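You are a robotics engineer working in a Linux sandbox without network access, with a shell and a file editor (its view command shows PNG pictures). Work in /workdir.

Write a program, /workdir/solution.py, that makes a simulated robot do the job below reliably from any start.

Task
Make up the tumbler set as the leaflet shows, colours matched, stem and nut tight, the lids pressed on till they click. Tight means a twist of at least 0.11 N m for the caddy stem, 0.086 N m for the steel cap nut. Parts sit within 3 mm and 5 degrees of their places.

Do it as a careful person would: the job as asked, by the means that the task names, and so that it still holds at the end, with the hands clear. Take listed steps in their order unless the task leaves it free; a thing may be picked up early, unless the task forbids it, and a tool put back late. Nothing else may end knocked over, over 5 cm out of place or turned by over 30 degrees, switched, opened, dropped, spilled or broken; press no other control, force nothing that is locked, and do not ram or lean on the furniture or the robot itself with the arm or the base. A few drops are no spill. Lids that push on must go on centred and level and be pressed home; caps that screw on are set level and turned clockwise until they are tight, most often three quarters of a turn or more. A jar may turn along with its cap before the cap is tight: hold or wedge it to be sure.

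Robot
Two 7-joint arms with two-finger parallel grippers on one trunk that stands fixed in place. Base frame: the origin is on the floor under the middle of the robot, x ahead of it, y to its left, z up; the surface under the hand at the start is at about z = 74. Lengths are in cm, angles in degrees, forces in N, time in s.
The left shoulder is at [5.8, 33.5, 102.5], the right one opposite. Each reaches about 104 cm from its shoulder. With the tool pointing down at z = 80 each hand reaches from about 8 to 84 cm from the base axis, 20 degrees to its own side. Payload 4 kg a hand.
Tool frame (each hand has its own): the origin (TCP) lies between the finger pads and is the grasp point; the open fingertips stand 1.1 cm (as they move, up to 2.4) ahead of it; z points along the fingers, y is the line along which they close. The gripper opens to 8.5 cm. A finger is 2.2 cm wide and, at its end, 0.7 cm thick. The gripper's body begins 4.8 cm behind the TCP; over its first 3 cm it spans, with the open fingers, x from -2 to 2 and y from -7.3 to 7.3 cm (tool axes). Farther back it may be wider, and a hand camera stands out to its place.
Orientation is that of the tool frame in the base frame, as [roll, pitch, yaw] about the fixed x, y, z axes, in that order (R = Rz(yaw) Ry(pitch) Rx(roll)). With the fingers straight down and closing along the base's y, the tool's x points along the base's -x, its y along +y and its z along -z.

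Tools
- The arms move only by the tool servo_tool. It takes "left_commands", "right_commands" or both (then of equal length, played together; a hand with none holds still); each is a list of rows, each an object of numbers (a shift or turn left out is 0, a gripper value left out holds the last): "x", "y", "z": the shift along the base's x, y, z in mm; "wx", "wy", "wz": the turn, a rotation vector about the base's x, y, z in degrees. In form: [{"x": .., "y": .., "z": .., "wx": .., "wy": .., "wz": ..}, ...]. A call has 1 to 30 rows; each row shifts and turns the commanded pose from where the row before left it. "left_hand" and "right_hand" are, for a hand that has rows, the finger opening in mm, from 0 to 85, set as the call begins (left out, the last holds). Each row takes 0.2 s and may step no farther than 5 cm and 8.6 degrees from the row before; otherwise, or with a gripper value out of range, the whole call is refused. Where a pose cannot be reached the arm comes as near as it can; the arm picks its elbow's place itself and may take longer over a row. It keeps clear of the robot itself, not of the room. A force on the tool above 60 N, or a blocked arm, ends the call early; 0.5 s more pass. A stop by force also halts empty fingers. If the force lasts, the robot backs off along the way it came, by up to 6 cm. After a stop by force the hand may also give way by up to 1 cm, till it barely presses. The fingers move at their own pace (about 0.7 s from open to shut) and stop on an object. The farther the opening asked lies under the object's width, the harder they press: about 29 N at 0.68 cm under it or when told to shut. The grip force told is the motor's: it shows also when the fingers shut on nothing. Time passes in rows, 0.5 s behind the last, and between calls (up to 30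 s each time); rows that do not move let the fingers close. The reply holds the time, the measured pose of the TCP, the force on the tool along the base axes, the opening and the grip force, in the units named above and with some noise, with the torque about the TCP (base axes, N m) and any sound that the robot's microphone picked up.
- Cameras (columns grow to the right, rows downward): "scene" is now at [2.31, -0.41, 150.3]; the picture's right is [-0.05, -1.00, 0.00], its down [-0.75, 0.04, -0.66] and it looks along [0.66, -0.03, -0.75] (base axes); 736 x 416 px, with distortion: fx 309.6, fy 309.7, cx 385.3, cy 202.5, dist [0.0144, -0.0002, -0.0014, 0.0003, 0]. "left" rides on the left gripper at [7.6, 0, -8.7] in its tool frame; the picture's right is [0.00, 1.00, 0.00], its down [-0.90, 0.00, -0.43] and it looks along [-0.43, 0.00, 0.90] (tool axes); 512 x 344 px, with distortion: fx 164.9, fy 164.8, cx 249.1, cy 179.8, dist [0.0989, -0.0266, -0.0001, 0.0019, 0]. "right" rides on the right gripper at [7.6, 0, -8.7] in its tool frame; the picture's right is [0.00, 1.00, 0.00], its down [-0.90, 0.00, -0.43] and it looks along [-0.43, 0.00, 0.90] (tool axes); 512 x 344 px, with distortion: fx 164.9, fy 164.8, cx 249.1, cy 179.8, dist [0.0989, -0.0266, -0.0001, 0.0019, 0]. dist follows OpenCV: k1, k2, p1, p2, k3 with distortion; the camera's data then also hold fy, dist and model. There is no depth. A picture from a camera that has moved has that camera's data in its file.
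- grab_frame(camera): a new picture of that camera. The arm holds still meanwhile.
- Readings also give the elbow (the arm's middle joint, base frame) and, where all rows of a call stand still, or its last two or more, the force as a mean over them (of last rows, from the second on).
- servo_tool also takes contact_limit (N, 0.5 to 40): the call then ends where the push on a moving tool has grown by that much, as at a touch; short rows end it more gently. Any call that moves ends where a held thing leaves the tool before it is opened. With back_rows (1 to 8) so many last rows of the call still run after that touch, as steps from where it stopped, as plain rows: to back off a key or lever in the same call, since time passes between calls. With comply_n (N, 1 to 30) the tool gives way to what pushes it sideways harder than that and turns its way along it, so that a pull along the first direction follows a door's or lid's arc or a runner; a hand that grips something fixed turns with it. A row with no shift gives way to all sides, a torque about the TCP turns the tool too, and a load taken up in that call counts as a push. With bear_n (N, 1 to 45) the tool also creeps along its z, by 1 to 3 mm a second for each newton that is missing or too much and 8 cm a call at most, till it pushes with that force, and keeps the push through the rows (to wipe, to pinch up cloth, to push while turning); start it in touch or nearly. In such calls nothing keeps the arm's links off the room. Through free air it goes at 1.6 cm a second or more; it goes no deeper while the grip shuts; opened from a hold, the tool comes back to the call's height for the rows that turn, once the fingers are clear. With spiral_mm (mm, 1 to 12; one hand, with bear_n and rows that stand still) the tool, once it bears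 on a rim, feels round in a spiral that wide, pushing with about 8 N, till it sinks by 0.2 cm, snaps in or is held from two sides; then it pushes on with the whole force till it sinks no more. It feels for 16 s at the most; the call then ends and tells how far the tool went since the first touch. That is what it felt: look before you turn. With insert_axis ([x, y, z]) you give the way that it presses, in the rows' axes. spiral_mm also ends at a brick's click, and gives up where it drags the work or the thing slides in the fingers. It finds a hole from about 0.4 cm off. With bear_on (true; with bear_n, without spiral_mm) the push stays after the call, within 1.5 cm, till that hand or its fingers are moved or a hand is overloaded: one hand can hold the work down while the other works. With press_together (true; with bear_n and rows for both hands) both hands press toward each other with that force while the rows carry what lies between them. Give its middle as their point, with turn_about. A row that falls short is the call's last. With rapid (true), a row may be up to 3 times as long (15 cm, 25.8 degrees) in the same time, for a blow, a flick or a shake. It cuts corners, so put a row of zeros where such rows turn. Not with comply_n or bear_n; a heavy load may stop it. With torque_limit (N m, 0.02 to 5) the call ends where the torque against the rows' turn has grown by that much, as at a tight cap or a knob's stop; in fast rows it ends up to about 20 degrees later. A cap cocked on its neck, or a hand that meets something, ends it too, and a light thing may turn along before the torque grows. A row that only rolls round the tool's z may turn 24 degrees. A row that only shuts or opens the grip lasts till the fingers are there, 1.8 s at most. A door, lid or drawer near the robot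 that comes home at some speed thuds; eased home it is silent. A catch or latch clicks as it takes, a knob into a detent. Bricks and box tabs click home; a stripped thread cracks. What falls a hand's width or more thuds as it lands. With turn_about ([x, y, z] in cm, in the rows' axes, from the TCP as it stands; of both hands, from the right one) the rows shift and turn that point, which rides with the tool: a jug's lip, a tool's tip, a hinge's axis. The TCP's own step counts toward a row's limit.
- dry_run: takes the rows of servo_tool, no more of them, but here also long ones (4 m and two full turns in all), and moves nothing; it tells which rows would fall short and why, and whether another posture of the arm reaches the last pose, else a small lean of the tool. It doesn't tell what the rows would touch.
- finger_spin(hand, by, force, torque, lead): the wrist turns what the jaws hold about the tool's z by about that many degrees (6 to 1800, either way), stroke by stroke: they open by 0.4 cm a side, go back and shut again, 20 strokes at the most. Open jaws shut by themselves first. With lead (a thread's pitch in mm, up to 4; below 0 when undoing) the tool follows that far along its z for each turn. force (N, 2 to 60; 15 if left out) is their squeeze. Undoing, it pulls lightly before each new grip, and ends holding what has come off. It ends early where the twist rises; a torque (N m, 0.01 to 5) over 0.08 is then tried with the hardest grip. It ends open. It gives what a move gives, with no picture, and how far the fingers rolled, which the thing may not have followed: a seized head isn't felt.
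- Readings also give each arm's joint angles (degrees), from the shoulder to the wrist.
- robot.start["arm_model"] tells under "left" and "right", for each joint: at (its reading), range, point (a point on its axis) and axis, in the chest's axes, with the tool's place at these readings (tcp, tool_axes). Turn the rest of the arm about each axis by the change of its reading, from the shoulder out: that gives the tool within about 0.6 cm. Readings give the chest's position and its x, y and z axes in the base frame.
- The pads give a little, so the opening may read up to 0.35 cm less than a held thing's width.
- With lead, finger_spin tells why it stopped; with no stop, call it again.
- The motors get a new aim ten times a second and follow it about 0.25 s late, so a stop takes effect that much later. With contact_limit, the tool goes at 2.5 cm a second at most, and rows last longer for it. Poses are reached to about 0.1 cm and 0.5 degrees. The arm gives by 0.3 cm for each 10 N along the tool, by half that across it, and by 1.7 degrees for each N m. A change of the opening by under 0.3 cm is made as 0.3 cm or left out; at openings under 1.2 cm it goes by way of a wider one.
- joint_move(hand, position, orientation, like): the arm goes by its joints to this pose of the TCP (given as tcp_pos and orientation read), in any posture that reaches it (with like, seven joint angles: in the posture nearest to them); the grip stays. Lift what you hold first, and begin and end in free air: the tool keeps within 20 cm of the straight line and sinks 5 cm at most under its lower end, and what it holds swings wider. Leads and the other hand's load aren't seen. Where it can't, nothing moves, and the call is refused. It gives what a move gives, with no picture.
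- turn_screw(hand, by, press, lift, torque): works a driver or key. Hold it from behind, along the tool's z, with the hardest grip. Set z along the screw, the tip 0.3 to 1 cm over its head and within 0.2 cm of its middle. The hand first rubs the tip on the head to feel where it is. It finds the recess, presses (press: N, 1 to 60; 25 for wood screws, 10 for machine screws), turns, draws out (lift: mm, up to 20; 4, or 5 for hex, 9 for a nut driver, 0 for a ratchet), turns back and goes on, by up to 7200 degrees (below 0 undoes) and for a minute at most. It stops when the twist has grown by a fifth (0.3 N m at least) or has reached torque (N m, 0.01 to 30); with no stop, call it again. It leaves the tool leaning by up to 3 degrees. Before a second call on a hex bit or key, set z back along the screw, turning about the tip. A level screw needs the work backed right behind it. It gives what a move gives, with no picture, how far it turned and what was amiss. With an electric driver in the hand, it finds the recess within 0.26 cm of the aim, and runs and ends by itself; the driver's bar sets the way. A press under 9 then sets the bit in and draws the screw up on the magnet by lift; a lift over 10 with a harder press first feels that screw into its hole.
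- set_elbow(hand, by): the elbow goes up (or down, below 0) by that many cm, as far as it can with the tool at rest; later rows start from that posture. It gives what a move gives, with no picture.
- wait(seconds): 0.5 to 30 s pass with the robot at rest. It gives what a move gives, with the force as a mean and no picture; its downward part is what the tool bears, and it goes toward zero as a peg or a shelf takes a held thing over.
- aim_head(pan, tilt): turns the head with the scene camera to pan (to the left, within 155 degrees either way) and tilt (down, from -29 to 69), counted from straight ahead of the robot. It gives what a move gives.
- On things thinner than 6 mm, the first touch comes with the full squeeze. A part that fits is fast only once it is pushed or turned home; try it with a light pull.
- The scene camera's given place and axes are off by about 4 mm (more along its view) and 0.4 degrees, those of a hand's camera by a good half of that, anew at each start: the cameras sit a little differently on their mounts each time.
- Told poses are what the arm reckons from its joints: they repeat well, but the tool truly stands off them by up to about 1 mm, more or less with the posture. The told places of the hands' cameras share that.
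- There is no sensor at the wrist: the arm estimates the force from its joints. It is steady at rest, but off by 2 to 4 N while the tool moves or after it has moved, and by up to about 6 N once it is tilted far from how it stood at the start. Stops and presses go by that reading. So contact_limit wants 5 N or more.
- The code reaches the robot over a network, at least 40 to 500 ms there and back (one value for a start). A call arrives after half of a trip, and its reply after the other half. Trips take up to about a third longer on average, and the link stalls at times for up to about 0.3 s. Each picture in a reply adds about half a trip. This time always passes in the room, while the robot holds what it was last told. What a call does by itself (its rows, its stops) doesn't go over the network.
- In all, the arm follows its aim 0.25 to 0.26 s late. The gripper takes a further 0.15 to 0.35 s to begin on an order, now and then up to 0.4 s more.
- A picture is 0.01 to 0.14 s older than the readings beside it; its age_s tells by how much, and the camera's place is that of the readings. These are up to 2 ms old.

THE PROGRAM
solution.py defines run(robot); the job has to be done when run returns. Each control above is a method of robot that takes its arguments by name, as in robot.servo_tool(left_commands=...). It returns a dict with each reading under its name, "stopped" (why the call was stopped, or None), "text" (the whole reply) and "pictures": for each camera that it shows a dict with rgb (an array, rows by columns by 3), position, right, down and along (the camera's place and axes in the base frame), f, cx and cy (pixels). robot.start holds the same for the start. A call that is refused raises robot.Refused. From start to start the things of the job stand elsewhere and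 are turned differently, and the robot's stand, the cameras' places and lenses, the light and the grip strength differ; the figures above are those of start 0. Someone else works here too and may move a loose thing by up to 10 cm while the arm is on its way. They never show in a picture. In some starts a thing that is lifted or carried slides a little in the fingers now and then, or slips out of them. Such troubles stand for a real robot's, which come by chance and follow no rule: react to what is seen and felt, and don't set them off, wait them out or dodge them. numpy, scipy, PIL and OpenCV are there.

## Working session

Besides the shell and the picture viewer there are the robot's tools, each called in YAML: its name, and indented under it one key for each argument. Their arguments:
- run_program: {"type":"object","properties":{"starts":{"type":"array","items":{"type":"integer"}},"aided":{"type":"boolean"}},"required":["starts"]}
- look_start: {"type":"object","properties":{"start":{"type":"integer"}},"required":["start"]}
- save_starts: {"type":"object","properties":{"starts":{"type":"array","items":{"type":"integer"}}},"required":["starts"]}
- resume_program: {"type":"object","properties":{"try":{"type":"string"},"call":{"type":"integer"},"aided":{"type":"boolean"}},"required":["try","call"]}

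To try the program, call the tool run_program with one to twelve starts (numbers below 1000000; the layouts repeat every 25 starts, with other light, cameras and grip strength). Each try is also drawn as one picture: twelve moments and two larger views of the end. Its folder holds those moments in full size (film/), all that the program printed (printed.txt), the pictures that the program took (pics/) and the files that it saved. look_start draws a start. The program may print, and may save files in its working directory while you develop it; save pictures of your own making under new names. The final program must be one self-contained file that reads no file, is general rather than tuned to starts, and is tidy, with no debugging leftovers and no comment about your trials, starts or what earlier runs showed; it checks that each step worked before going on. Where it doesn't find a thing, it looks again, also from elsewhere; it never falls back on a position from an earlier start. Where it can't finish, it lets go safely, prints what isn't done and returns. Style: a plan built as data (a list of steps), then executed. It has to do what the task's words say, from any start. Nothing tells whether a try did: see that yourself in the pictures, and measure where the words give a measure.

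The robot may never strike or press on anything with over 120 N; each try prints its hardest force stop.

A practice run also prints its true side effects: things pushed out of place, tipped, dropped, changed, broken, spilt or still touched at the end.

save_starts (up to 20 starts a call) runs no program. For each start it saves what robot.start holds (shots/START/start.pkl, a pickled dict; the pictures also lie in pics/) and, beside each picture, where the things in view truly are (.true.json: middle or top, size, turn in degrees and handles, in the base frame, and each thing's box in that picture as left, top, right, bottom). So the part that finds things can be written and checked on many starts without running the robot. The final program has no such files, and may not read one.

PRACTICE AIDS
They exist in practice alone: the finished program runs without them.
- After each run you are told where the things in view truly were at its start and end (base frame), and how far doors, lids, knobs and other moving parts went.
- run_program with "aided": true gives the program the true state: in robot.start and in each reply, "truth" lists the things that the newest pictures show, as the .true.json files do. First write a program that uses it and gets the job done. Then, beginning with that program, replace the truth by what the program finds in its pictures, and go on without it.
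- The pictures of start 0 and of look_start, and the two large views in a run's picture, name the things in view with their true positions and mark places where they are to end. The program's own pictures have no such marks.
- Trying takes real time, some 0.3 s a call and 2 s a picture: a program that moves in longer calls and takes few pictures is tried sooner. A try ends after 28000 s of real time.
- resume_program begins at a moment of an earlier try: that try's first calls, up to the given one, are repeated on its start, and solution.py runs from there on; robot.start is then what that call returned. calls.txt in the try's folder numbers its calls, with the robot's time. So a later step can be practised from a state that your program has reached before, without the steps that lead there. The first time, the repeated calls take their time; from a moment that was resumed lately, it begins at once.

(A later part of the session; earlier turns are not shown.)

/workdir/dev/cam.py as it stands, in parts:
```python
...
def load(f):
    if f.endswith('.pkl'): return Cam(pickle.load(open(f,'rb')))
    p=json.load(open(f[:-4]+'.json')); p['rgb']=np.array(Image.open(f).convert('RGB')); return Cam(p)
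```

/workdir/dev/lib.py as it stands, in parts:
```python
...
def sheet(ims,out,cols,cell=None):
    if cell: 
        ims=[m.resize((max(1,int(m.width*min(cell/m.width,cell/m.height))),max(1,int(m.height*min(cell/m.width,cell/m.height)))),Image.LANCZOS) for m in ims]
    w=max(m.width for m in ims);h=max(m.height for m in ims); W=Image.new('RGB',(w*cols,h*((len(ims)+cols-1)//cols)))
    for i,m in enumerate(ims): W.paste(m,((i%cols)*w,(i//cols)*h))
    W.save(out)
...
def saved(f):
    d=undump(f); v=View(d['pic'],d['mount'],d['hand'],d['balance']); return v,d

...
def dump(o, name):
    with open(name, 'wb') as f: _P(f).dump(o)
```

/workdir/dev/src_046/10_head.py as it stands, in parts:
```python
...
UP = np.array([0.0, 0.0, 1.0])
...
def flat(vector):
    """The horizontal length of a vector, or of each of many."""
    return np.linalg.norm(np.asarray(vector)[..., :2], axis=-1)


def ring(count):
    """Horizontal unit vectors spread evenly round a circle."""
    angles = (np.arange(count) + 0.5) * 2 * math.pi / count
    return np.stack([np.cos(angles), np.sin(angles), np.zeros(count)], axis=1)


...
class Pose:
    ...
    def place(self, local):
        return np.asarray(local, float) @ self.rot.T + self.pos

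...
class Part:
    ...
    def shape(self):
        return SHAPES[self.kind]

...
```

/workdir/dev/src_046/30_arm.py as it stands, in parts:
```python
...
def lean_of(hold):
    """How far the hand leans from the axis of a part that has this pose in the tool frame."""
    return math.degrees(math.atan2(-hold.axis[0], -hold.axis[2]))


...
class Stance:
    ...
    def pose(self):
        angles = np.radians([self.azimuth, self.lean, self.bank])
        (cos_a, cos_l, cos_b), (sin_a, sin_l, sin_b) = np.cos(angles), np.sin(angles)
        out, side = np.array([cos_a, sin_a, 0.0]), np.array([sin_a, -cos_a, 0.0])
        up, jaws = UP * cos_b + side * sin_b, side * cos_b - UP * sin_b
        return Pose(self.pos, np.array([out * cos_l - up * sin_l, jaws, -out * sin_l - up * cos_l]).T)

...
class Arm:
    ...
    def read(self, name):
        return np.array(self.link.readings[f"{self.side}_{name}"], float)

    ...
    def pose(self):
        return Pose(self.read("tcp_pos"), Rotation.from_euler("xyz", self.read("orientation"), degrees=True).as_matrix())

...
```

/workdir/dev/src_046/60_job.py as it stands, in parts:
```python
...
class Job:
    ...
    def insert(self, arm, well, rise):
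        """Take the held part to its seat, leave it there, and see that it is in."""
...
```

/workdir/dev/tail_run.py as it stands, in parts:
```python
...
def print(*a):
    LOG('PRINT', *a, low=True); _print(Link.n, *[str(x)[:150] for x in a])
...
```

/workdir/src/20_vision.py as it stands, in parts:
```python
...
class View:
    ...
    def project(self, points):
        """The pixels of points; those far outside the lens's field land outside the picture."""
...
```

```bash
cd /workdir && cat dev/lib.py && cat /tmp/i1.py && cat dev/br2.sh dev/st.sh dev/lg.sh && cat dev/tail_run.py && ls runs | tail -12
```

```text
import glob, json, pickle, sys, time
import numpy as np
from PIL import Image, ImageDraw
exec(''.join(open(f).read() for f in sorted(glob.glob('/workdir/src/[0-8]*.py'))),globals())
def LOG(*a,low=False):
    if VERBOSE[0]: print(*a)
VERBOSE=[0]
np.set_printoptions(precision=2,suppress=True,linewidth=170)
def pic(f):
    if f.endswith('.pkl'): return pickle.load(open(f,'rb'))
    p=json.load(open(f[:-4]+'.json')); p['rgb']=np.array(Image.open(f).convert('RGB')); return p
NOM=Pose(np.array([7.58,0,-8.7]),np.array([[0,1,0],[-0.9028,0,-0.43],[-0.43,0,0.9028]]).T)
def handview(f,mount=None,width=8.5):
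    p=pic(f); v=View(p,mount); v.hand=(v.told@NOM.inverse(),width); return v
def truth(s):
    th={}
    for c in ['scene','left','right']:
        for t in json.load(open(f'/workdir/shots/{s%25}/pics/000_{c}.true.json'))['things']:
            th[(t['name'],tuple(t['centre']))]=t
    out={}
    for (n,c),t in th.items():
        w=n.split(); k={'tumbler caddy':'caddy','steel straw':'straw','round caddy grip':'grip'}.get(n) or w[0]+' '+w[-1]
        out.setdefault(k,[]).append(np.array([c[0],c[1],t['foot_top_z'][0],t['yaw']]))
    return out
def draw(view,items,scale=3,box=None):
    im=Image.fromarray(view.image.astype(np.uint8)); im=im.resize((im.width*scale,im.height*scale),Image.BICUBIC); d=ImageDraw.Draw(im); allp=[]
    for thing,pose,others in items:
        _,px,_=view.edges(thing,pose,others); allp.append(px)
        for u,v in (px+.5)*scale: d.rectangle([u-.5,v-.5,u+.5,v+.5],fill=(255,0,0))
    if isinstance(box,str):
        a=np.concatenate(allp)
        if not len(a): return im
        box=np.r_[a.min(0)-12,a.max(0)+12]
    return im.crop(tuple(int(b*scale) for b in box)) if box is not None else im
def sheet(ims,out,cols,cell=None):
    if cell: 
        ims=[m.resize((max(1,int(m.width*min(cell/m.width,cell/m.height))),max(1,int(m.height*min(cell/m.width,cell/m.height)))),Image.LANCZOS) for m in ims]
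    w=max(m.width for m in ims);h=max(m.height for m in ims); W=Image.new('RGB',(w*cols,h*((len(ims)+cols-1)//cols)))
    for i,m in enumerate(ims): W.paste(m,((i%cols)*w,(i//cols)*h))
    W.save(out)
KINDS = ('Room','Hand','Job', 'Bench', 'Arm', 'Link', 'Chain', 'Pose', 'Part', 'Caddy', 'Stance', 'View', 'Band')
class _U(pickle.Unpickler):
    def persistent_load(self, n): return None if n == 'robot' else globals()[n]
def undump(name): return _U(open(name,'rb')).load()
def saved(f):
    d=undump(f); v=View(d['pic'],d['mount'],d['hand'],d['balance']); return v,d

class _P(pickle.Pickler):
    def persistent_id(self, o):
        if isinstance(o, type) and globals().get(o.__name__) is o and o.__name__ in KINDS: return o.__name__
def dump(o, name):
    with open(name, 'wb') as f: _P(f).dump(o)
import sys,re; sys.path.insert(0,'/workdir/dev')
from lib import *
ims=[]
for a in sys.argv[1:]:
    r,n=a.split(':'); v,d=saved(f'/workdir/runs/{r}/v{int(n):03d}.pkl'); p=d['load']
    c=v.project(p.pose.place(UP*4)); box=(c[0]-45,c[1]-45,c[0]+45,c[1]+75)
    im=draw(v,[(p,p.pose,[])],4,box); ImageDraw.Draw(im).text((3,3),a+f' lean {lean_of(d["hold"]):.0f}',fill=(255,255,0)); ims.append(im)
sheet(ims,'/tmp/a.png',4)
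#!/bin/bash
# usage: br2.sh RUN_startK [width] [lines]
grep '^!' /workdir/runs/$1/log.txt | grep -vE 'caddy [0-9]+ .* 0\.6[0-9]* [0-9]+$|press .* True|stroke .* grip|fitted (nut|.* lid) .* 0\.[5-9][0-9]* [0-9]+$' | cut -d' ' -f2,4- | sed -E "s/\{'name'.*'centre': (\[[^]]*\]).*'tilt': ([0-9]+).*/\1 \2/; s/\{'name'.*'centre': (\[[^]]*\]).*/\1/; s/  +/ /g; s/\[ /[/g; s/; the commanded pose is now the measured one//; s/approached as far as the arm can//; s/PRINT put the//" | uniq | cut -c1-${2:-130} | head -${3:-70}
#!/bin/bash
# straw part of a log, compact
bash /workdir/dev/br2.sh $1 150 2000 | awk '/DROP straw|straw slipped/{f=1} f' | grep -vE 'truth \[[-0-9., ]*83\.[0-9]\]|truth \[7[0-9.]*, [-0-9.]*, 81.7|on purpose|servo|fitted' | sed -E 's/study straw \[[^]]*\]/S/; s/ straw//g; s/([0-9]\.[0-9])[0-9]\b(.*\])/\1\2/g; s/ (far|near) (left|right) in://' | awk '/ lower /{l=l" "$3; next} l{print "   lower" l; l=""} /^[0-9]+ S /{s=$0; next} /truth/{if(s){print s; s=""}; t=$0; sub(/^[0-9]+ truth/,"",t); if(!(t in seen)){seen[t]=1; print "     T" t}; next} {if(s){print s; s=""}; print}' | cut -c1-110
#!/bin/bash
# usage: lg.sh RUN_startK first last [width]
awk -v a=$2 -v b=$3 '{n=($1=="!")?$2:$1} n>=a && n<=b' /workdir/runs/$1/log.txt | sed 's/     \. / /; s/  */ /g' | cut -c1-${4:-150}

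# ---------------- dev helpers -----------------
import pickle, time, io, os
np.set_printoptions(precision=2, suppress=True, linewidth=200)
_LOG = open('log.txt', 'a'); _print = print; ROBOT = [object()]; Link.n = 0; CLOCK = [0]
def LOG(*a, low=False):
    _print('!' if low else ' ', Link.n, round(CLOCK[0]), *a, file=_LOG, flush=True)
def print(*a):
    LOG('PRINT', *a, low=True); _print(Link.n, *[str(x)[:150] for x in a])
_call = Link.call
def _logged(self, control, **k):
    r = _call(self, control, **k); Link.n += 1; CLOCK[0] = r.get('clock', CLOCK[0])
    if control != 'grab_frame':
        h = k.get('hand') or ('left' if 'left_commands' in k else 'right')
        extra = [l for l in r['text'].split('\n') if not l.startswith(('clock', 'left_', 'right_', 'chest', 'head', 'truth')) and 'joints allow' not in l]
        opts = {a: b for a, b in k.items() if not a.endswith('commands') and a not in ('hand', 'like', 'position', 'orientation')}
        txt = '|'.join(extra).replace('; the commanded pose now lies on the row\'s line, as far along as the tool got', '').replace('the force on the tool changed by as much as was asked', 'touch')[:170]
        LOG('    .', control[:5], h[0], opts or '', r[h + '_tcp_pos'], 'F', r[h + '_force'], 'w', r[h + '_width'], r[h + '_grasp_force'], txt, low=bool(txt) and not txt.endswith(('touch', 'snap')))
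    return r
Link.call = _logged
KINDS = ('Job', 'Bench', 'Arm', 'Link', 'Chain', 'Pose', 'Part', 'Caddy', 'Stance', 'View', 'Band')
class _P(pickle.Pickler):
    def persistent_id(self, o):
        if o is ROBOT[0]: return 'robot'
        if isinstance(o, type) and globals().get(o.__name__) is o and o.__name__ in KINDS: return o.__name__
class _U(pickle.Unpickler):
    def persistent_load(self, n): return ROBOT[0] if n == 'robot' else globals()[n]
def dump(o, name):
    with open(name, 'wb') as f: _P(f).dump(o)
def undump(name):
    with open(name, 'rb') as f: return _U(f).load()
def checkpoint(job, tag):
    job.link.readings.pop('pictures', None); job.n = Link.n; dump(job, f'ck_{tag}.pkl'); LOG('CHECKPOINT', tag)
def restore(robot, path):
    ROBOT[0] = robot; job = undump('/workdir/runs/' + path); Link.n = job.n; JOB[0] = job; return job
JOB = [None]; _look = Arm.look
def _saved_look(arm):
    v = _look(arm)
    dump(dict(pic=arm.link.readings['pictures'][arm.side], mount=arm.mount, balance=arm.balance, hand=v.hand, bench=JOB[0].bench, load=arm.load, hold=arm.hold, truth=arm.link.readings.get('truth')), f'v{Link.n:03d}.pkl')
    return v
Arm.look = _saved_look
_carry_out = carry_out
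def carry_out(job, step):
    JOB[0] = job; ROBOT[0] = job.link.robot; k = make_plan().index(step)
    checkpoint(job, f'{k:02d}'); LOG('STEP', k, step.aim, 'cpu', round(time.process_time()))
    return _carry_out(job, step)
def go_on(robot, path, last=99):
    job = restore(robot, path)
    for step in make_plan()[int(path[-6:-4]):last + 1]:
        if not carry_out(job, step): print('gave up'); break
    return job

_study = Job.study
def _logged_study(job, part, place):
    r = _study(job, part, place)
    for t in job.link.readings.get('truth') or []:
        if part.kind in t['name'] and (part.colour in t['name'] or part.colour not in COLOURS): LOG('   truth', t['centre'], t.get('tilt'), low=True)
    return r
Job.study = _logged_study
044_start4
044_start5
044_start6
044_start7
046_start12
046_start13
046_start15
046_start16
046_start20
046_start22
046_start8
046_start9
```

```bash
cd /workdir && cat src/40_room.py && sed -n 150,358p src/10_head.py
```

```text
# ----------------------------------------------------------------------------------------------
# Keeping clear of things
# ----------------------------------------------------------------------------------------------

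LEAFLET = grid([LEAFLET_FRONT], np.arange(-24.0, 22, 2), np.arange(2.0, 36, 2)) @ [[1, 0, 0], [0, 1, 0], [0.3, 0, 1]] + UP * TABLE
WIDE_BERTH = 1.8
STANCE_METRIC = np.array([1, 1, 1, 0.12, 0.25, 0.25])


class Room:
    """What a hand has to keep clear of: points on the things that stand about, and the surfaces under them."""

    def __init__(self, things, trays, caddy):
        self.things, self.trays, self.caddy = things, trays, caddy
        rims = [tray.place(square_outline(TRAY_HALF, 0.8)) for tray in trays]
        self.points = np.concatenate([thing.skin() for thing in things] + rims + [LEAFLET])

    def floor(self, places, margin=0.3):
        """The height of the surface under each place, with the caddy taken to be wider by a margin."""
        heights = floor_at(places, self.trays)
        if self.caddy.pose:
            local = self.caddy.pose.local(places)
            heights[abs(local[:, :2]).max(axis=1) < CADDY_HALF + margin] = CADDY_TOP
            heights[flat(abs(local) - WELLS[0]) < WELL_RADIUS - 0.3] = CADDY_TOP - WELL_DEPTH
        return heights

    def hand_gap(self, stance, width):
        """How far the hand is from the nearest thing (3 at most), and how high above the surface under it."""
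        pose, boxes = stance.pose, hand_boxes(width)
        points = pose.local(self.points)
        points = points[np.all((points > boxes.min(axis=(0, 1)) - 3) & (points < boxes.max(axis=(0, 1)) + 3), axis=1)]
        outside = np.maximum(np.maximum(boxes[:, 0] - points[:, None], points[:, None] - boxes[:, 1]), 0)
        corners = pose.place(hand_corners(width))
        return np.linalg.norm(outside, axis=2).min(initial=3.0), np.min(corners[:, 2] - self.floor(corners))

    def part_gap(self, part):
        """How far a part is from the nearest thing or surface."""
        points = part.pose.local(self.points)
        gaps = [np.hypot(np.maximum(flat(points) - radius, 0),
                         np.maximum(abs(points[:, 2] - (top + bottom) / 2) - (top - bottom) / 2, 0)).min()
                for radius, bottom, top in part.shape.sections]
        rims = np.concatenate(part.hulls(0))
        return min(*gaps, np.min(rims[:, 2] - self.floor(rims)))

    def admits(self, part, views):
        """Whether a part can be where it was measured: over the table, not sunk into it, and largely in view."""
        keel = np.array([part.pose.place(UP * z) - UP * radius * flat(part.pose.axis)
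                         for radius, *ends in part.shape.sections for z in np.linspace(*ends, 8)])
        shown = np.concatenate([view.shows(part.skin(), self.things) for view in views])
        sunk = np.max(self.floor(keel, -0.6) - keel[:, 2])
        return TABLE_FRONT - 2 < part.middle[0] < LEAFLET_FRONT + 1 and sunk < 0.55 and shown.mean() > 0.35

    def bears(self, part, feet, axes):
        """For each foot place and axis, whether a slender part would rest there: upright, or held up on both halves."""
        stations = (feet[:, None] + axes[:, None] * np.linspace(0.2, part.shape.height - 0.2, 17)[:, None]).reshape(-1, 3)
        free = (stations[:, 2] > self.floor(stations, -0.5) - 0.1) & (stations[:, 0] < LEAFLET_FRONT)
        nearest = KDTree(self.points).query(stations, distance_upper_bound=1.1)[0]
        held = ((stations[:, 2] < self.floor(stations) + 1.0) | (nearest < 1.1)).reshape(-1, 17)
        return free.reshape(-1, 17).all(axis=1) & held[:, :9].any(axis=1) & (held[:, 8:].any(axis=1) | (axes[:, 2] > 0.98))

    def gap(self, hand, stance):
        """How far a hand, with what it holds, would be from everything."""
        gaps = self.hand_gap(stance, hand.width)
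        return min(*gaps, self.part_gap(replace(hand.load, pose=stance.pose @ hand.hold)) if hand.load else 3.0)

    def in_sight(self, points, eye):
        """The share of the points that nothing hides from the eye."""
        return 1 - np.mean(np.any([thing.blocks(thing.pose.local(points), thing.pose.local(eye), 0.0)
                                   for thing in self.things], axis=0))

    def route(self, hand, start, goal):
        """The corners of a free way between two stances, or None.

        An empty hand likes to travel high; a loaded one keeps low and over the table, where a fall does least harm. The
        berth widens away from the ends; more slowly, if a load is not to be got out of a narrow place otherwise.
        """
        chain = hand.chain
        swing = chain.outward * (chain.roll(start) - chain.roll(goal))
        ends = (start, replace(goal, azimuth=start.azimuth + swing + wrap(goal.azimuth - start.azimuth - swing)))
        gaps = [self.gap(hand, end) for end in ends]
        least_ease = min(0.0, chain.ease(start) - 0.1)
        nearest = min(TABLE_FRONT + 3.5, start.pos[0] - 0.5, goal.pos[0] - 0.5) if hand.load else 35.0

        def free(stance):
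            apart = [np.linalg.norm((stance.values - end.values) * STANCE_METRIC) for end in ends]
            berth = min(WIDE_BERTH, *(gap - 0.2 + widening * way for gap, way in zip(gaps, apart)))
            return (stance.pos[0] > nearest and chain.ease(stance) > least_ease
                    and (abs(chain.roll(stance)) < 168 or apart[0] < 1.5) and self.gap(hand, stance) > berth)

        def burden(stance):
            strain = 1 + 0.2 * max(2 - chain.ease(stance), 0)
            if hand.load:
                return strain + 0.04 * (stance.pos[2] - TABLE) + 0.15 * max(TABLE_FRONT + 9 - stance.pos[0], 0)
            return strain + 0.15 * max(92 - stance.pos[2], 0)

        def passable(first, second):
            return all(map(free, middle_first(stances[first].line_to(stances[second], 1.2))))

        for count, spread, widening in ((250, 8, 0.08), (900, 14, 0.08), (500, 8, 0.015)):
            if widening < 0.08 and not (hand.load and gaps[0] < 1.5):
                break
            stances = list(ends) + [stance for stance in waypoints(*ends, count, spread) if free(stance)]
            places = np.array([stance.values for stance in stances]) * STANCE_METRIC
            burdens = np.array([burden(stance) for stance in stances])
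            lengths = np.linalg.norm(places - places[:, None], axis=2)
            order = cheapest_way(lengths * (burdens + burdens[:, None]) / 2 + 2, passable)
            if order:
                return [stances[index] for index in order]
        return None


def waypoints(start, goal, count, spread):
    """Stances that a way may pass: straight above its ends, and scattered about and above the line between them."""
    random = np.random.default_rng(0)
    shares = np.clip(random.uniform(-0.4, 1.4, (count, 1)) + random.normal(0, 0.25, (count, 2)), 0, 1)
    values = start.values + shares[:, [0, 0, 0, 1, 1, 1]] * (goal.values - start.values)
    scatter = random.normal(size=(count, 6)) * [1, 0.7, 1.6, 2, 0, 0] * random.uniform(1, spread, (count, 1))
    scatter[:, 2] = abs(scatter[:, 2])
    values[:, 4:] *= random.choice([1, 1, 0.5, 0], (count, 1))
    return [end.raised(rise) for end in (start, goal) for rise in (2, 4, 7, 10, 14, 19)] + [
        Stance(row[:3], *row[3:]) for row in values + scatter]


def middle_first(items):
    """The items in an order that samples the whole list early."""
    return [items[index - 1] for index in sorted(range(1, len(items) + 1), key=lambda index: -(index & -index))]


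def cheapest_way(costs, passable):
    """A cheap chain of points from point 0 to point 1 whose links are passable, or None."""
    passable = cache(passable)
    near = costs <= np.sort(costs, axis=1)[:, :14].max(axis=1)
    near[:2] = True
    links = np.where(near | near.T, costs, np.inf)
    while True:
        total, before = dijkstra(links, indices=1, return_predecessors=True)
        if not np.isfinite(total[0]):
            return None
        order = [0]
        while order[-1] != 1:
            order.append(int(before[order[-1]]))
        blocked = next((link for link in zip(order, order[1:]) if not passable(*link)), None)
        if blocked is None:
            break
        links[blocked] = links[blocked[::-1]] = np.inf
    for index in range(len(order) - 2, 0, -1):
        first, middle, last = order[index - 1:index + 2]
        if costs[first, last] < costs[first, middle] + costs[middle, last] and passable(first, last):
            del order[index]
    return order
              ((-1.8, half - 0.2, tip - 5.2), (1.8, half + 3.2, tip - 3.8)),
              ((-2.0, max(half - 1.6, 0), -7.8), (2.0, min(half + 4.4, 7.3), tip - 5.2))]
    mirrored = [((lo[0], -hi[1], lo[2]), (hi[0], -lo[1], hi[2])) for lo, hi in finger]
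    body = [((-2.0, -3.6, -7.8), (2.0, 3.6, -4.8)),
            ((-2.0, -7.3, -10.3), (2.0, 7.3, -6.8)),
            ((-5.9, -2.3, -12.2), (-3.0, 2.3, -8.3)),
            ((-3.8, -2.2, -22.0), (3.8, 2.2, -10.2)),
            ((-2.2, -3.8, -22.0), (2.2, 3.8, -10.2)),
            ((-4.8, -6.0, -36.0), (4.8, 6.0, -21.0)),
            ((3.0, -4.7, -17.5), (8.5, 4.7, -13.5)),
            ((5.7, -2.3, -11.8), (10.4, 2.3, -7.8))]
    return np.array(finger + mirrored + body, float)


def hand_corners(width):
    return hand_boxes(width)[:, grid([0, 1], [0, 1], [0, 1]), [0, 1, 2]].reshape(-1, 3)


@dataclass
class Pose:
    pos: np.ndarray
    rot: np.ndarray = field(default_factory=lambda: np.eye(3))

    @property
    def axis(self):
        return self.rot[:, 2]

    @property
    def tilt(self):
        return angle_between(self.axis, UP)

    @property
    def yaw(self):
        return bearing_of(self.rot[:, 0])

    def tilt_toward(self, azimuth):
        return math.degrees(math.atan2(self.axis @ turn(UP * azimuth)[:, 0], self.axis[2]))

    def place(self, local):
        return np.asarray(local, float) @ self.rot.T + self.pos

    def local(self, points):
        return (np.asarray(points, float) - self.pos) @ self.rot

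    def inverse(self):
        return Pose(-self.pos @ self.rot, self.rot.T)

    def shifted(self, by):
        return Pose(self.pos + by, self.rot)

    def __matmul__(self, other):
        return Pose(self.place(other.pos), self.rot @ other.rot)


@dataclass(eq=False)
class Part:
    """A round part; its pose has the origin in the middle of its foot and z along its axis.

    In a grip, `squash` is the share of its width that is left along its y. It is taken to stand upright unless it has
    been `studied` from several sides; the jaws missed it at the `misread` poses. On a thread, it has been `turned` by so
    many degrees.
    """
    kind: str
    colour: str
    pose: Pose = None
    last_seen: np.ndarray = None
    squash: float = 1.0
    studied: bool = False
    misread: tuple = ()
    turned: float = 0.0
    clicked: bool = False

    @property
    def shape(self):
        return SHAPES[self.kind]

    @property
    def name(self):
        return f"{self.colour} {self.kind}" if self.colour in COLOURS else self.kind

    @property
    def middle(self):
        return self.pose.place(UP * self.shape.height / 2)

    @property
    def flipped(self):
        """Its pose, end for end."""
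        return self.pose @ Pose(UP * self.shape.height, turn([180, 0, 0]))

    def lose(self):
        self.last_seen, self.pose, self.squash, self.studied = self.middle, None, 1.0, False

    def outline(self, eye):
        """Points on the edges that may show from the eye, and their tangents, in the part's frame."""
        points, tangents = [], []
        for radius, height in self.shape.circles:
            spokes = ring(max(12, int(radius * 24)))
            points.append(spokes * radius + UP * height)
            tangents.append(np.cross(UP, spokes))
        bearing = math.atan2(eye[1], eye[0])
        for radius, bottom, top in self.shape.sections:
            if flat(eye) > 1.2 * radius and top - bottom > 0.5:
                heights = np.arange(bottom + 0.2, top - 0.1, 0.3)[:, None]
                for side in (-1, 1):
                    angle = bearing + side * math.acos(radius / flat(eye))
                    points.append(radius * np.array([math.cos(angle), math.sin(angle), 0]) + UP * heights)
                    tangents.append(UP + 0 * heights)
        points, tangents = np.concatenate(points), np.concatenate(tangents)
        shown = ~self.blocks(points, eye, -0.07)
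        return points[shown] * [1, self.squash, 1], tangents[shown] * [1, self.squash, 1]

    def hulls(self, margin):
        """Sets of points whose convex hulls make up the part."""
        return [self.pose.place(np.concatenate([ring(16) * (radius + margin) + UP * z for z in (bottom, top)]))
                for radius, bottom, top in self.shape.sections]

    def skin(self):
        """Points spread over the part's surface, as if it were solid."""
        points = [ring(max(3, int(radius * 8))) * radius + UP * z for radius, bottom, top in self.shape.sections
                  for z in np.linspace(bottom, top, int((top - bottom) / 0.9) + 2)]
        for radius, *ends in self.shape.sections:
            points += [np.vstack([ring(int(radius) * 4) * radius * 0.55, 0 * UP]) + UP * z for z in ends]
        return self.pose.place(np.concatenate(points))

    def blocks(self, points, eye, margin):
        """Which of the points (in the part's frame) the part hides from the eye."""
        rays = eye - points
        rise = np.where(abs(rays[:, 2]) < 1e-6, 1e-6, rays[:, 2])
        nearest = -np.sum(points[:, :2] * rays[:, :2], axis=1) / np.maximum(flat(rays) ** 2, 1e-9)
        hidden = np.zeros(len(points), bool)
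        for radius, bottom, top in self.shape.sections:
            ends = (np.array([[bottom - margin], [top + margin]]) - points[:, 2]) / rise
            first, last = np.maximum(ends.min(axis=0), 0), np.minimum(ends.max(axis=0), 1)
            closest = points + np.minimum(np.maximum(nearest, first), last)[:, None] * rays
            hidden |= (first < last) & (flat(closest) < radius + margin)
        if self.shape.bore and eye[2] > self.shape.height:
            mouth = points + rays * ((self.shape.height - points[:, 2]) / rise)[:, None]
            hidden &= (flat(points) > self.shape.bore) | (flat(mouth) > self.shape.bore - 0.1) | (points[:, 2] < 0.3)
        return hidden


@dataclass(eq=False)
class Caddy:
    """The wooden base and the parts that are fitted to it; its pose has the origin in the middle of its top."""
    pose: Pose
    colours: tuple = ()
    parts: list = field(default_factory=list)
    missed: bool = False
    colour = "wood"

    @property
    def bands(self):
        rings = [Band(colour, self.pose.place(well + 2.85 * ring(24)), 0.0) for colour, well in zip(self.colours, WELLS)]
        return rings + [Band("wood", self.pose.place(square_outline([CADDY_HALF] * 2, 0.5)), CADDY_TOP - TABLE)]

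    def move_to(self, pose):
        change = pose @ self.pose.inverse()
        for part in self.parts:
            part.pose = change @ part.pose
        self.pose = pose

    def outline(self, eye):
        spokes = ring(48)
        points = [well + RING_RADIUS * spokes for well in WELLS]
        tangents = [np.cross(UP, spokes)] * len(WELLS)
        seats = [(part, self.pose.inverse() @ part.pose) for part in self.parts]
        for part, seat in seats:
            if part.kind in SNUG:
                own_points, own_tangents = part.outline(seat.local(eye))
                points.append(seat.place(own_points))
                tangents.append(own_tangents @ seat.rot.T)
        points, tangents = np.concatenate(points), np.concatenate(tangents)
        hidden = self.blocks(points, eye, -0.07)
        for part, seat in seats:
            hidden |= part.blocks(seat.local(points), seat.local(eye), -0.07 if part.kind in SNUG else 0.15)
        return points[~hidden], tangents[~hidden]

    def hulls(self, margin):
        sides = np.linspace(-1, 1, 5) * (CADDY_HALF + margin)
        return [self.pose.place(grid(sides, sides, [TABLE - CADDY_TOP, 0]))]

    def skin(self):
        return self.pose.place([UP * STUD_HEIGHT])

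    @staticmethod
    def blocks(points, eye, margin):
        """Which of the points (in the caddy's frame) lie under its top as seen from the eye."""
        crossing = points + (eye - points) * (-points[:, 2] / (eye[2] - points[:, 2]))[:, None]
        return (points[:, 2] < margin) & (abs(crossing[:, :2]).max(axis=1) < CADDY_HALF + margin)


@dataclass
class Band:
    """A narrow strip of one colour along some points, with a depth under them: a rim, an edge or a ring."""
    colour: str
    points: np.ndarray
    depth: float

    def hulls(self, margin):
        sides = [-0.3 - margin, 0.3 + margin]
        return self.points[:, None] + grid(sides, sides, [-self.depth, 0])


def square_outline(half, step):
    """Points along the sides of a rectangle with these half lengths."""
    along_x, along_y = np.arange(-half[0], half[0], step), np.arange(-half[1], half[1], step)
    return np.concatenate([grid(along_x, [-half[1], half[1]], [0]), grid([-half[0], half[0]], along_y, [0])])
```

```bash
cd /workdir && sed -n 1,150p src/10_head.py | grep -v '^$' | sed -n 12,110p; export OMP_NUM_THREADS=1; python /tmp/i1.py 046_start22:1011 046_start22:1030 046_start9:1014 046_start9:1118
```

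```text
from scipy.sparse.csgraph import dijkstra
from scipy.spatial import KDTree
from scipy.spatial.transform import Rotation
# ----------------------------------------------------------------------------------------------
# What the kit and the robot measure
# ----------------------------------------------------------------------------------------------
TABLE = 74.0
TABLE_FRONT, LEAFLET_FRONT, TABLE_HALF = 45.0, 83.5, 60.0
TRAY_FLOOR = TABLE + 0.6
TRAY_RIM = TABLE + 1.25
TRAY_HALF = np.array([15.2, 14.2])
CADDY_TOP = TABLE + 2.2
CADDY_HALF = 8.5
WELLS = 4.4 * np.array([[1, 1, 0], [1, -1, 0], [-1, -1, 0], [-1, 1, 0]])
WELL_RADIUS, WELL_DEPTH, RING_RADIUS = 2.55, 1.0, 3.17
STUD_HEIGHT = 1.1
STRAW_TIP = 12.9  # how far the middle of a straw's white tip is from its foot
COLOURS = ("purple", "green", "orange", "teal")
UP = np.array([0.0, 0.0, 1.0])
@dataclass(frozen=True)
class Shape:
    """A round part: its sections (radius, bottom, top) and the circles (radius, height) that show as edges.
    `bore` is the inner radius of a cup that is shallow enough for its floor to show; `lying` is its tilt on its side.
    """
    sections: tuple
    circles: tuple = ()
    bore: float = 0.0
    lying: float = 90.0
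    @property
    def radius(self):
        return max(section[0] for section in self.sections)
    @property
    def height(self):
        return self.sections[-1][2]
    @property
    def slender(self):
        return self.height > 8 * self.radius
    def resting(self, place, azimuth, tilt):
        """The pose in which the shape touches down on a place while it is tilted toward an azimuth."""
        rot = turn(UP * azimuth) @ turn([0, tilt, 0])
        axis = rot[:, 2]
        lowest = min(z * axis[2] - radius * flat(axis) for radius, *ends in self.sections for z in ends)
        return Pose(place - lowest * UP - axis * [1, 1, 0] * self.height / 2, rot)
SHAPES = {
    "stem": Shape(((0.88, 0, 15.0), (0.25, 15.0, 17.9)), ((0.88, 0), (0.88, 15.0), (0.22, 17.9))),
    "grip": Shape(((2.2, 0, 1.8),), ((0.33, 0), (2.2, 0.06), (2.19, 1.78), (0.33, 1.78))),
    "nut": Shape(((0.93, 0, 1.25), (0.8, 1.25, 1.65), (0.35, 1.65, 1.88)), ((0.3, 0), (0.95, 0), (0.81, 1.65))),
    "boot": Shape(((2.5, 0, 2.6),), ((2.5, 0.26), (2.48, 2.57), (2.13, 2.57), (2.12, 0.4)), bore=2.13),
    "tumbler": Shape(((2.1, 0, 9.5),), ((2.1, 0.3), (1.79, 9.47))),
    "lid": Shape(((1.75, 0, 0.7), (2.2, 0.7, 1.7)),
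                 ((0.42, 0), (1.72, 0.03), (2.2, 0.83), (2.17, 1.68), (0.42, 1.68))),
    "straw": Shape(((0.4, 0, 11.6), (0.6, 11.6, 14.2)), ((0.4, 0), (0.6, 11.6), (0.6, 14.2), (0.3, 14.2)), lying=89.0),
    "holder": Shape(((1.1, 0, 3.4),), ((1.1, 0), (1.1, 3.4))),
    "pin": Shape(((0.35, 0, 1.1),)),
}
CUPS = ("boot", "tumbler")
SNUG = ("boot", "tumbler", "lid")  # once fitted, these have so little play that they tell where the caddy is
# Hue, saturation and brightness (as a multiple of the table's) after white balance.
TINTS = {
    "purple": ((255, 305), (0.22, 2), (0.2, 9)),
    "green": ((78, 135), (0.22, 2), (0.2, 9)),
    "teal": ((158, 198), (0.24, 2), (0.2, 9)),
    "orange": ((12, 35), (0.56, 2), (0.3, 9)),
    "brown": ((8, 29), (0.28, 0.7), (0.25, 1.45)),
    "wood": ((29, 52), (0.26, 0.8), (0.5, 9)),
}
class Trouble(Exception):
    """A step did not work out; it may be tried again."""
def turn(vector):
    """The rotation matrix of a rotation vector in degrees."""
    return Rotation.from_rotvec(vector, degrees=True).as_matrix()
def unit(vector):
    return vector / np.maximum(np.linalg.norm(vector, axis=-1, keepdims=True), 1e-9)
def angle_between(first, second):
    return math.degrees(math.acos(min(max(unit(first) @ unit(second), -1), 1)))
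def bearing_of(vector):
    return math.degrees(math.atan2(vector[1], vector[0]))
def wrap(angle):
    return (angle + 180.0) % 360.0 - 180.0
def flat(vector):
    """The horizontal length of a vector, or of each of many."""
    return np.linalg.norm(np.asarray(vector)[..., :2], axis=-1)
def ring(count):
    """Horizontal unit vectors spread evenly round a circle."""
    angles = (np.arange(count) + 0.5) * 2 * math.pi / count
    return np.stack([np.cos(angles), np.sin(angles), np.zeros(count)], axis=1)
def grid(*axes):
    return np.stack(np.meshgrid(*axes, indexing="ij"), axis=-1).reshape(-1, len(axes))
def steps(half, step):
    """Evenly spaced values from about -half to half, zero among them."""
    count = int(round(half / step))
    return np.arange(-count, count + 1) * step
def tip_reach(width):
    """How far the fingertips stand ahead of the TCP at an opening."""
    return 1.1 + 0.94 * (math.sqrt(5.715 ** 2 - (width / 2 - 0.5) ** 2) - 4.31)
def hand_boxes(width):
    """The gripper at an opening, as boxes (lower corner, upper corner) in the tool frame."""
    half, tip = width / 2, tip_reach(width)
    finger = [((-1.1, half, tip - 1.5), (1.1, half + 0.8, tip)),
```

View /tmp/a.png

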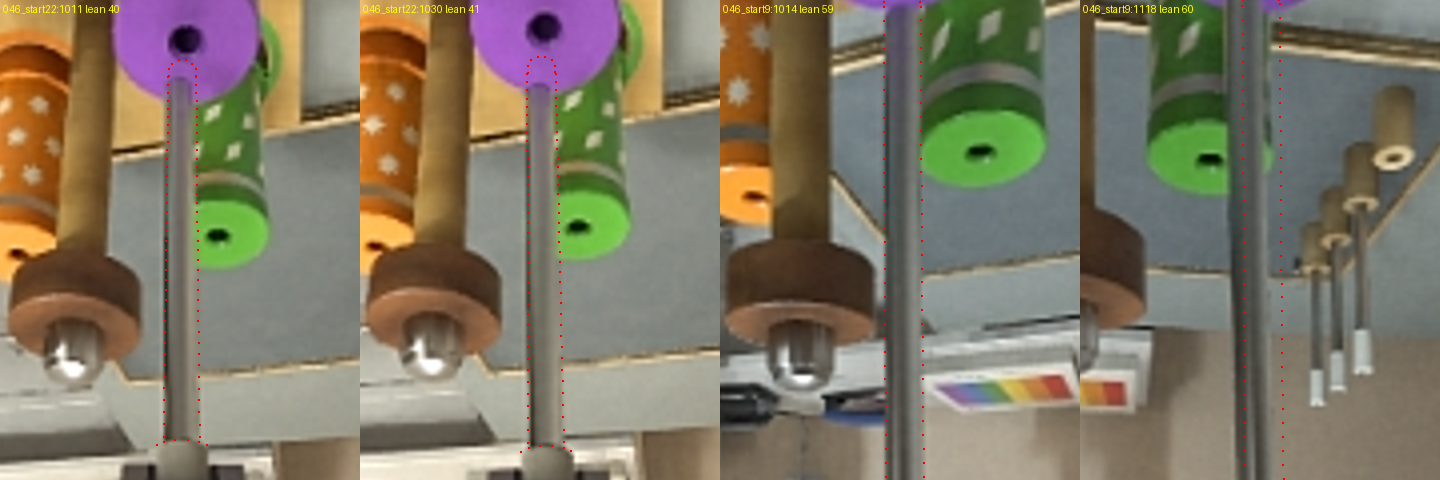

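```bash
cd /workdir; du -sh runs; cat > /tmp/f0.py <<'E'
import sys,re,os; sys.path.insert(0,'/workdir/dev')
from lib import *
out=[]
for r in sorted(glob.glob('/workdir/runs/0[34]*_start*')):
    if not os.path.exists(r+'/log.txt'): continue
    L=open(r+'/log.txt').read().split('\n')
    last=None
    for l in L:
        w=l[2:].split()
        if len(w)>3 and w[2]=='load' and w[3]=='straw': last=int(w[0])
        if len(w)>3 and w[2]=='lower' and w[3]=='straw' and last and os.path.exists(f'{r}/v{last:03d}.pkl'): out.append((os.path.basename(r),last,float(w[4])))
pickle.dump(out,open('/tmp/feet.pkl','wb'))
import collections
print(len(out),collections.Counter((o[0][:3],o[2]<1) for o in out))
print([o[2] for o in out if o[2]>1])
E
python /tmp/f0.py; sed -n 1,300p src/30_arm.py | awk '/^class Stance/,/^class Chain/' | head -70; awk '/^class Arm/,0' src/30_arm.py
```

```text
11G	runs
209 Counter({('046', False): 48, ('037', True): 36, ('044', True): 28, ('040', False): 17, ('035', True): 16, ('043', True): 15, ('046', True): 14, ('034', True): 8, ('044', False): 7, ('037', False): 5, ('043', False): 5, ('039', False): 4, ('039', True): 4, ('034', False): 1, ('040', True): 1})
[9.98, 9.79, 9.98, 10.01, 9.75, 10.0, 10.05, 10.02, 10.0, 8.34, 9.98, 9.99, 10.0, 10.0, 9.99, 10.02, 9.98, 9.98, 9.99, 9.98, 9.97, 9.97, 9.97, 9.93, 9.94, 9.95, 9.98, 9.82, 10.12, 9.75, 9.98, 9.97, 10.03, 9.98, 9.96, 9.98, 9.98, 9.96, 9.93, 9.9, 9.96, 9.96, 9.91, 9.93, 9.96, 9.94, 10.05, 10.04, 10.04, 10.04, 10.06, 10.07, 10.05, 10.03, 9.94, 9.97, 9.99, 9.93, 9.94, 9.9, 9.9, 9.81, 1.39, 10.15, 10.15, 10.16, 10.09, 10.06, 10.11, 10.12, 10.06, 10.15, 10.08, 10.08, 10.07, 10.07, 10.06, 10.04, 10.01, 10.08, 10.07, 10.07, 10.07, 10.06, 10.05, 10.06, 10.06]
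class Stance:
    """A tool pose: the camera lies toward `azimuth`, the hand leans that way by `lean`, and sideways by `bank`."""
    pos: np.ndarray
    azimuth: float
    lean: float
    bank: float = 0.0

    @classmethod
    def of(cls, pose):
        jaws, rise = pose.rot[:, 1], pose.rot[2]
        return cls(pose.pos, *np.degrees(np.arctan2([jaws[0], -rise[0], -jaws[2]], [-jaws[1], -rise[2], flat(jaws)])))

    @classmethod
    def aimed(cls, point, ahead, azimuth, lean):
        """The stance that has a point on its axis, so far ahead of the TCP."""
        return cls(point - ahead * cls(point, azimuth, lean).pose.axis, azimuth, lean)

    @classmethod
    def holding(cls, hold, pose, azimuth):
        """The stance that puts a held part's foot on a pose, with its axis as nearly so as level jaws can."""
        stance = cls(pose.pos, azimuth, wrap(lean_of(hold) + pose.tilt_toward(azimuth)))
        return stance.shifted(-stance.pose.rot @ hold.pos)

    @property
    def pose(self):
        angles = np.radians([self.azimuth, self.lean, self.bank])
        (cos_a, cos_l, cos_b), (sin_a, sin_l, sin_b) = np.cos(angles), np.sin(angles)
        out, side = np.array([cos_a, sin_a, 0.0]), np.array([sin_a, -cos_a, 0.0])
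        up, jaws = UP * cos_b + side * sin_b, side * cos_b - UP * sin_b
        return Pose(self.pos, np.array([out * cos_l - up * sin_l, jaws, -out * sin_l - up * cos_l]).T)

    @property
    def values(self):
        return np.r_[self.pos, self.azimuth, self.lean, self.bank]

    def shifted(self, by):
        return replace(self, pos=self.pos + by)

    def raised(self, by):
        return self.shifted(UP * by)

    def line_to(self, other, stride):
        """Stances along the straight way to another, no more than `stride` and 8 degrees apart."""
        start, change = self.values, other.values - self.values
        count = math.ceil(max(np.linalg.norm(change[:3]) / stride, np.linalg.norm(change[3:]) / min(8, 4 * stride), 1))
        return [Stance(row[:3], *row[3:]) for row in np.linspace(start, start + change, count + 1)[1:]]


class Chain:
class Arm:
    """One arm with its gripper and camera."""

    def __init__(self, link, side):
        self.link, self.side = link, side
        self.chain = Chain(link.robot.start, side)
        self.aim = self.pose
        self.seat = self.pose.inverse() @ View(link.robot.start["pictures"][side]).told
        self.mount = self.balance = self.load = self.hold = self.held_width = None

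    def read(self, name):
        return np.array(self.link.readings[f"{self.side}_{name}"], float)

    @property
    def pose(self):
        return Pose(self.read("tcp_pos"), Rotation.from_euler("xyz", self.read("orientation"), degrees=True).as_matrix())

    @property
    def stance(self):
        return Stance.of(self.pose)

    @property
    def width(self):
        return float(self.read("width"))

    @property
    def hand(self):
        return Hand(self.chain, self.width, self.load, self.hold)

    @property
    def flipped(self):
        """Whether the shoulder or the wrist is bent the other way round, where its joints soon come to their ends."""
        return self.read("joint angles")[[1, 5]].min() < 0

    def near_turn(self, stance):
        """The stance, with its azimuth counted the short way round from the present one."""
        now = Stance.of(self.aim).azimuth
        return replace(stance, azimuth=now + wrap(stance.azimuth - now))

    def servo(self, rows, **options):
        """Send rows to the arm, and notice if what it holds has left the fingers."""
        reply = self.link.call("servo_tool", **{f"{self.side}_commands": rows}, **options)
        if reply["stopped"] or "bear_n" in options:
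            self.aim = self.pose
        if self.load and ("left the tool" in reply["text"] or self.width < self.held_width - 0.7):
            part, self.load = self.load, None
            part.pose = self.pose @ self.hold
            part.lose()
            raise Trouble(f"the {part.name} slipped out of the fingers")
        return reply

    def play(self, stances, **options):
        """Send the tool through the stances, one row each; returns the last reply."""
        stances = Stance.of(self.aim).line_to(self.near_turn(stances[0]), 4.0) + stances[1:]
        for first in range(0, len(stances), 30):
            rows = []
            for stance in stances[first:first + 30]:
                goal = stance.pose
                twist = Rotation.from_matrix(goal.rot @ self.aim.rot.T).as_rotvec(degrees=True)
                values = np.round(np.r_[10 * (goal.pos - self.aim.pos), twist], 4)
                rows.append(dict(zip(("x", "y", "z", "wx", "wy", "wz"), values.tolist())))
                self.aim = goal
            reply = self.servo(rows, **options)
            if reply["stopped"] or np.linalg.norm(self.pose.pos - self.aim.pos) > 1.5:
                self.aim = self.pose
                break
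        return reply

    def sweep(self, corners):
        """Go through free air from corner to corner, putting the elbow back in its place whenever it strays."""
        stride = 3.5 if not self.load else 1.5 if self.load.studied else 2.5
        stances = [stance for pair in zip(corners, corners[1:]) for stance in pair[0].line_to(pair[1], stride) + [pair[1]]]
        while stances:
            self.tidy_elbow()
            count = min(max(self.chain.follow(self.read("joint angles"), stances), 2), len(stances))
            stopped = self.play(stances[:count])["stopped"]
            if stopped or np.linalg.norm(self.pose.pos - stances[count - 1].pos) > 1.5:
                raise Trouble(f"the {self.side} hand did not get through: {stopped or 'out of reach'}")
            stances = stances[count:]
        self.tidy_elbow()

    def glide(self, goal, stride=2.0, **options):
        """Move straight to a stance."""
        return self.play(Stance.of(self.aim).line_to(self.near_turn(goal), stride), **options)

    def stay(self, rows, **options):
        """Rows that stand still."""
        return self.servo([{"x": 0.0}] * rows, **options)

    def spin(self, by, **options):
        """Turn the tool about the upright through its TCP; above zero is anticlockwise from above."""
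        count = math.ceil(abs(by) / 8)
        for first in range(0, count, 30):
            if self.servo([{"wz": float(by / count)}] * min(30, count - first), **options)["stopped"]:
                break
        self.aim = self.pose

    def rise(self, by):
        """Go straight up, also after a press, which leaves the arm's own aim lower than the tool."""
        goal = Stance.of(self.aim).raised(by)
        self.glide(goal, 0.8)
        self.aim = self.pose
        if self.aim.pos[2] < goal.pos[2] - 0.3:
            self.glide(goal, 0.8)

    def settle(self, goal, within=0.06):
        """Come to rest on a stance in free air, as exactly as the joints allow."""
        for _ in range(3):
            goal = self.near_turn(goal)
            self.play(Stance.of(self.aim).line_to(goal, 1.5) + [goal] * 3)
            if np.linalg.norm(self.pose.pos - goal.pos) < within:
                return
            self.aim = self.pose
        if np.linalg.norm(self.pose.pos - goal.pos) > 0.5:
            raise Trouble(f"the {self.side} hand does not get to its place")

    def jaws(self, width):
        """Set the opening and wait for the fingers."""
        for _ in range(2):
            if not self.stay(1, **{f"{self.side}_hand": float(np.clip(10 * width, 0, 85))})["stopped"]:
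                break

    def swing_to(self, stance, joints):
        """Go by the joints to a stance, in the posture nearest to the given one."""
        orientation = Rotation.from_matrix(stance.pose.rot).as_euler("xyz", degrees=True)
        self.link.call("joint_move", hand=self.side, position=stance.pos.tolist(), orientation=orientation.tolist(),
                       like=[float(angle) for angle in joints])
        self.aim = self.pose

    def tidy_elbow(self):
        rise = self.chain.posture(self.pose)[0][2] - self.read("elbow")[2]
        if abs(rise) > 3.0:
            self.link.call("set_elbow", hand=self.side, by=float(rise))
            self.aim = self.pose

    def look(self):
        view = View(self.link.picture(self.side), self.mount, balance=self.balance)
        view.hand = (view.told @ self.seat.inverse(), self.width)
        if self.load:
            self.load.pose = view.hand[0] @ self.hold
        return view
```

```bash
cd /workdir && cat > /tmp/f1.py <<'E'
import sys,re,os; sys.path.insert(0,'/workdir/dev')
from lib import *
F=pickle.load(open('/tmp/feet.pkl','rb'))
ims=[];seen=set()
for r,n,s in F[::-1]:
    try: v,d=saved(f'/workdir/runs/{r}/v{n:03d}.pkl')
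    except Exception as e: continue
    p=d['load']; lid=min([q for q in d['bench'].caddy.parts if q.kind=='lid'],key=lambda q:flat(q.pose.pos-p.pose.pos))
    if (r,lid.colour) in seen: continue
    seen.add((r,lid.colour))
    c=v.project(lid.pose.place(UP*1.7)); x,y=int(c[0]),int(c[1])
    a=v.image[y-20:y+24,x-20:x+20]
    if a.shape[:2]!=(44,40): continue
    col=v.smooth/v.balance; ch=col/(col.sum(axis=2,keepdims=True)+10)
    own=np.median(v.read(ch.astype(np.float32),lid.pose.place(np.concatenate([ring(24)*1.2,ring(24)*1.7])+UP*1.7)),axis=0)
    dd=np.clip((own-ch)@(own-1/3)/((own-1/3)@(own-1/3)),0,1)[y-20:y+24,x-20:x+20]
    im=Image.fromarray(np.hstack([a,np.dstack([dd*255]*3)]).astype(np.uint8)).resize((240,132),Image.BICUBIC)
    ImageDraw.Draw(im).text((3,3),f'{r[1:3]}/{r[9:]}:{n} {s} L{lean_of(d["hold"]):.0f}',fill=(255,255,0)); ims.append(im)
    if len(ims)==42: break
sheet(ims,'/tmp/a.png',6)
E
export OMP_NUM_THREADS=1; python /tmp/f1.py
```

```text
(no output)
```

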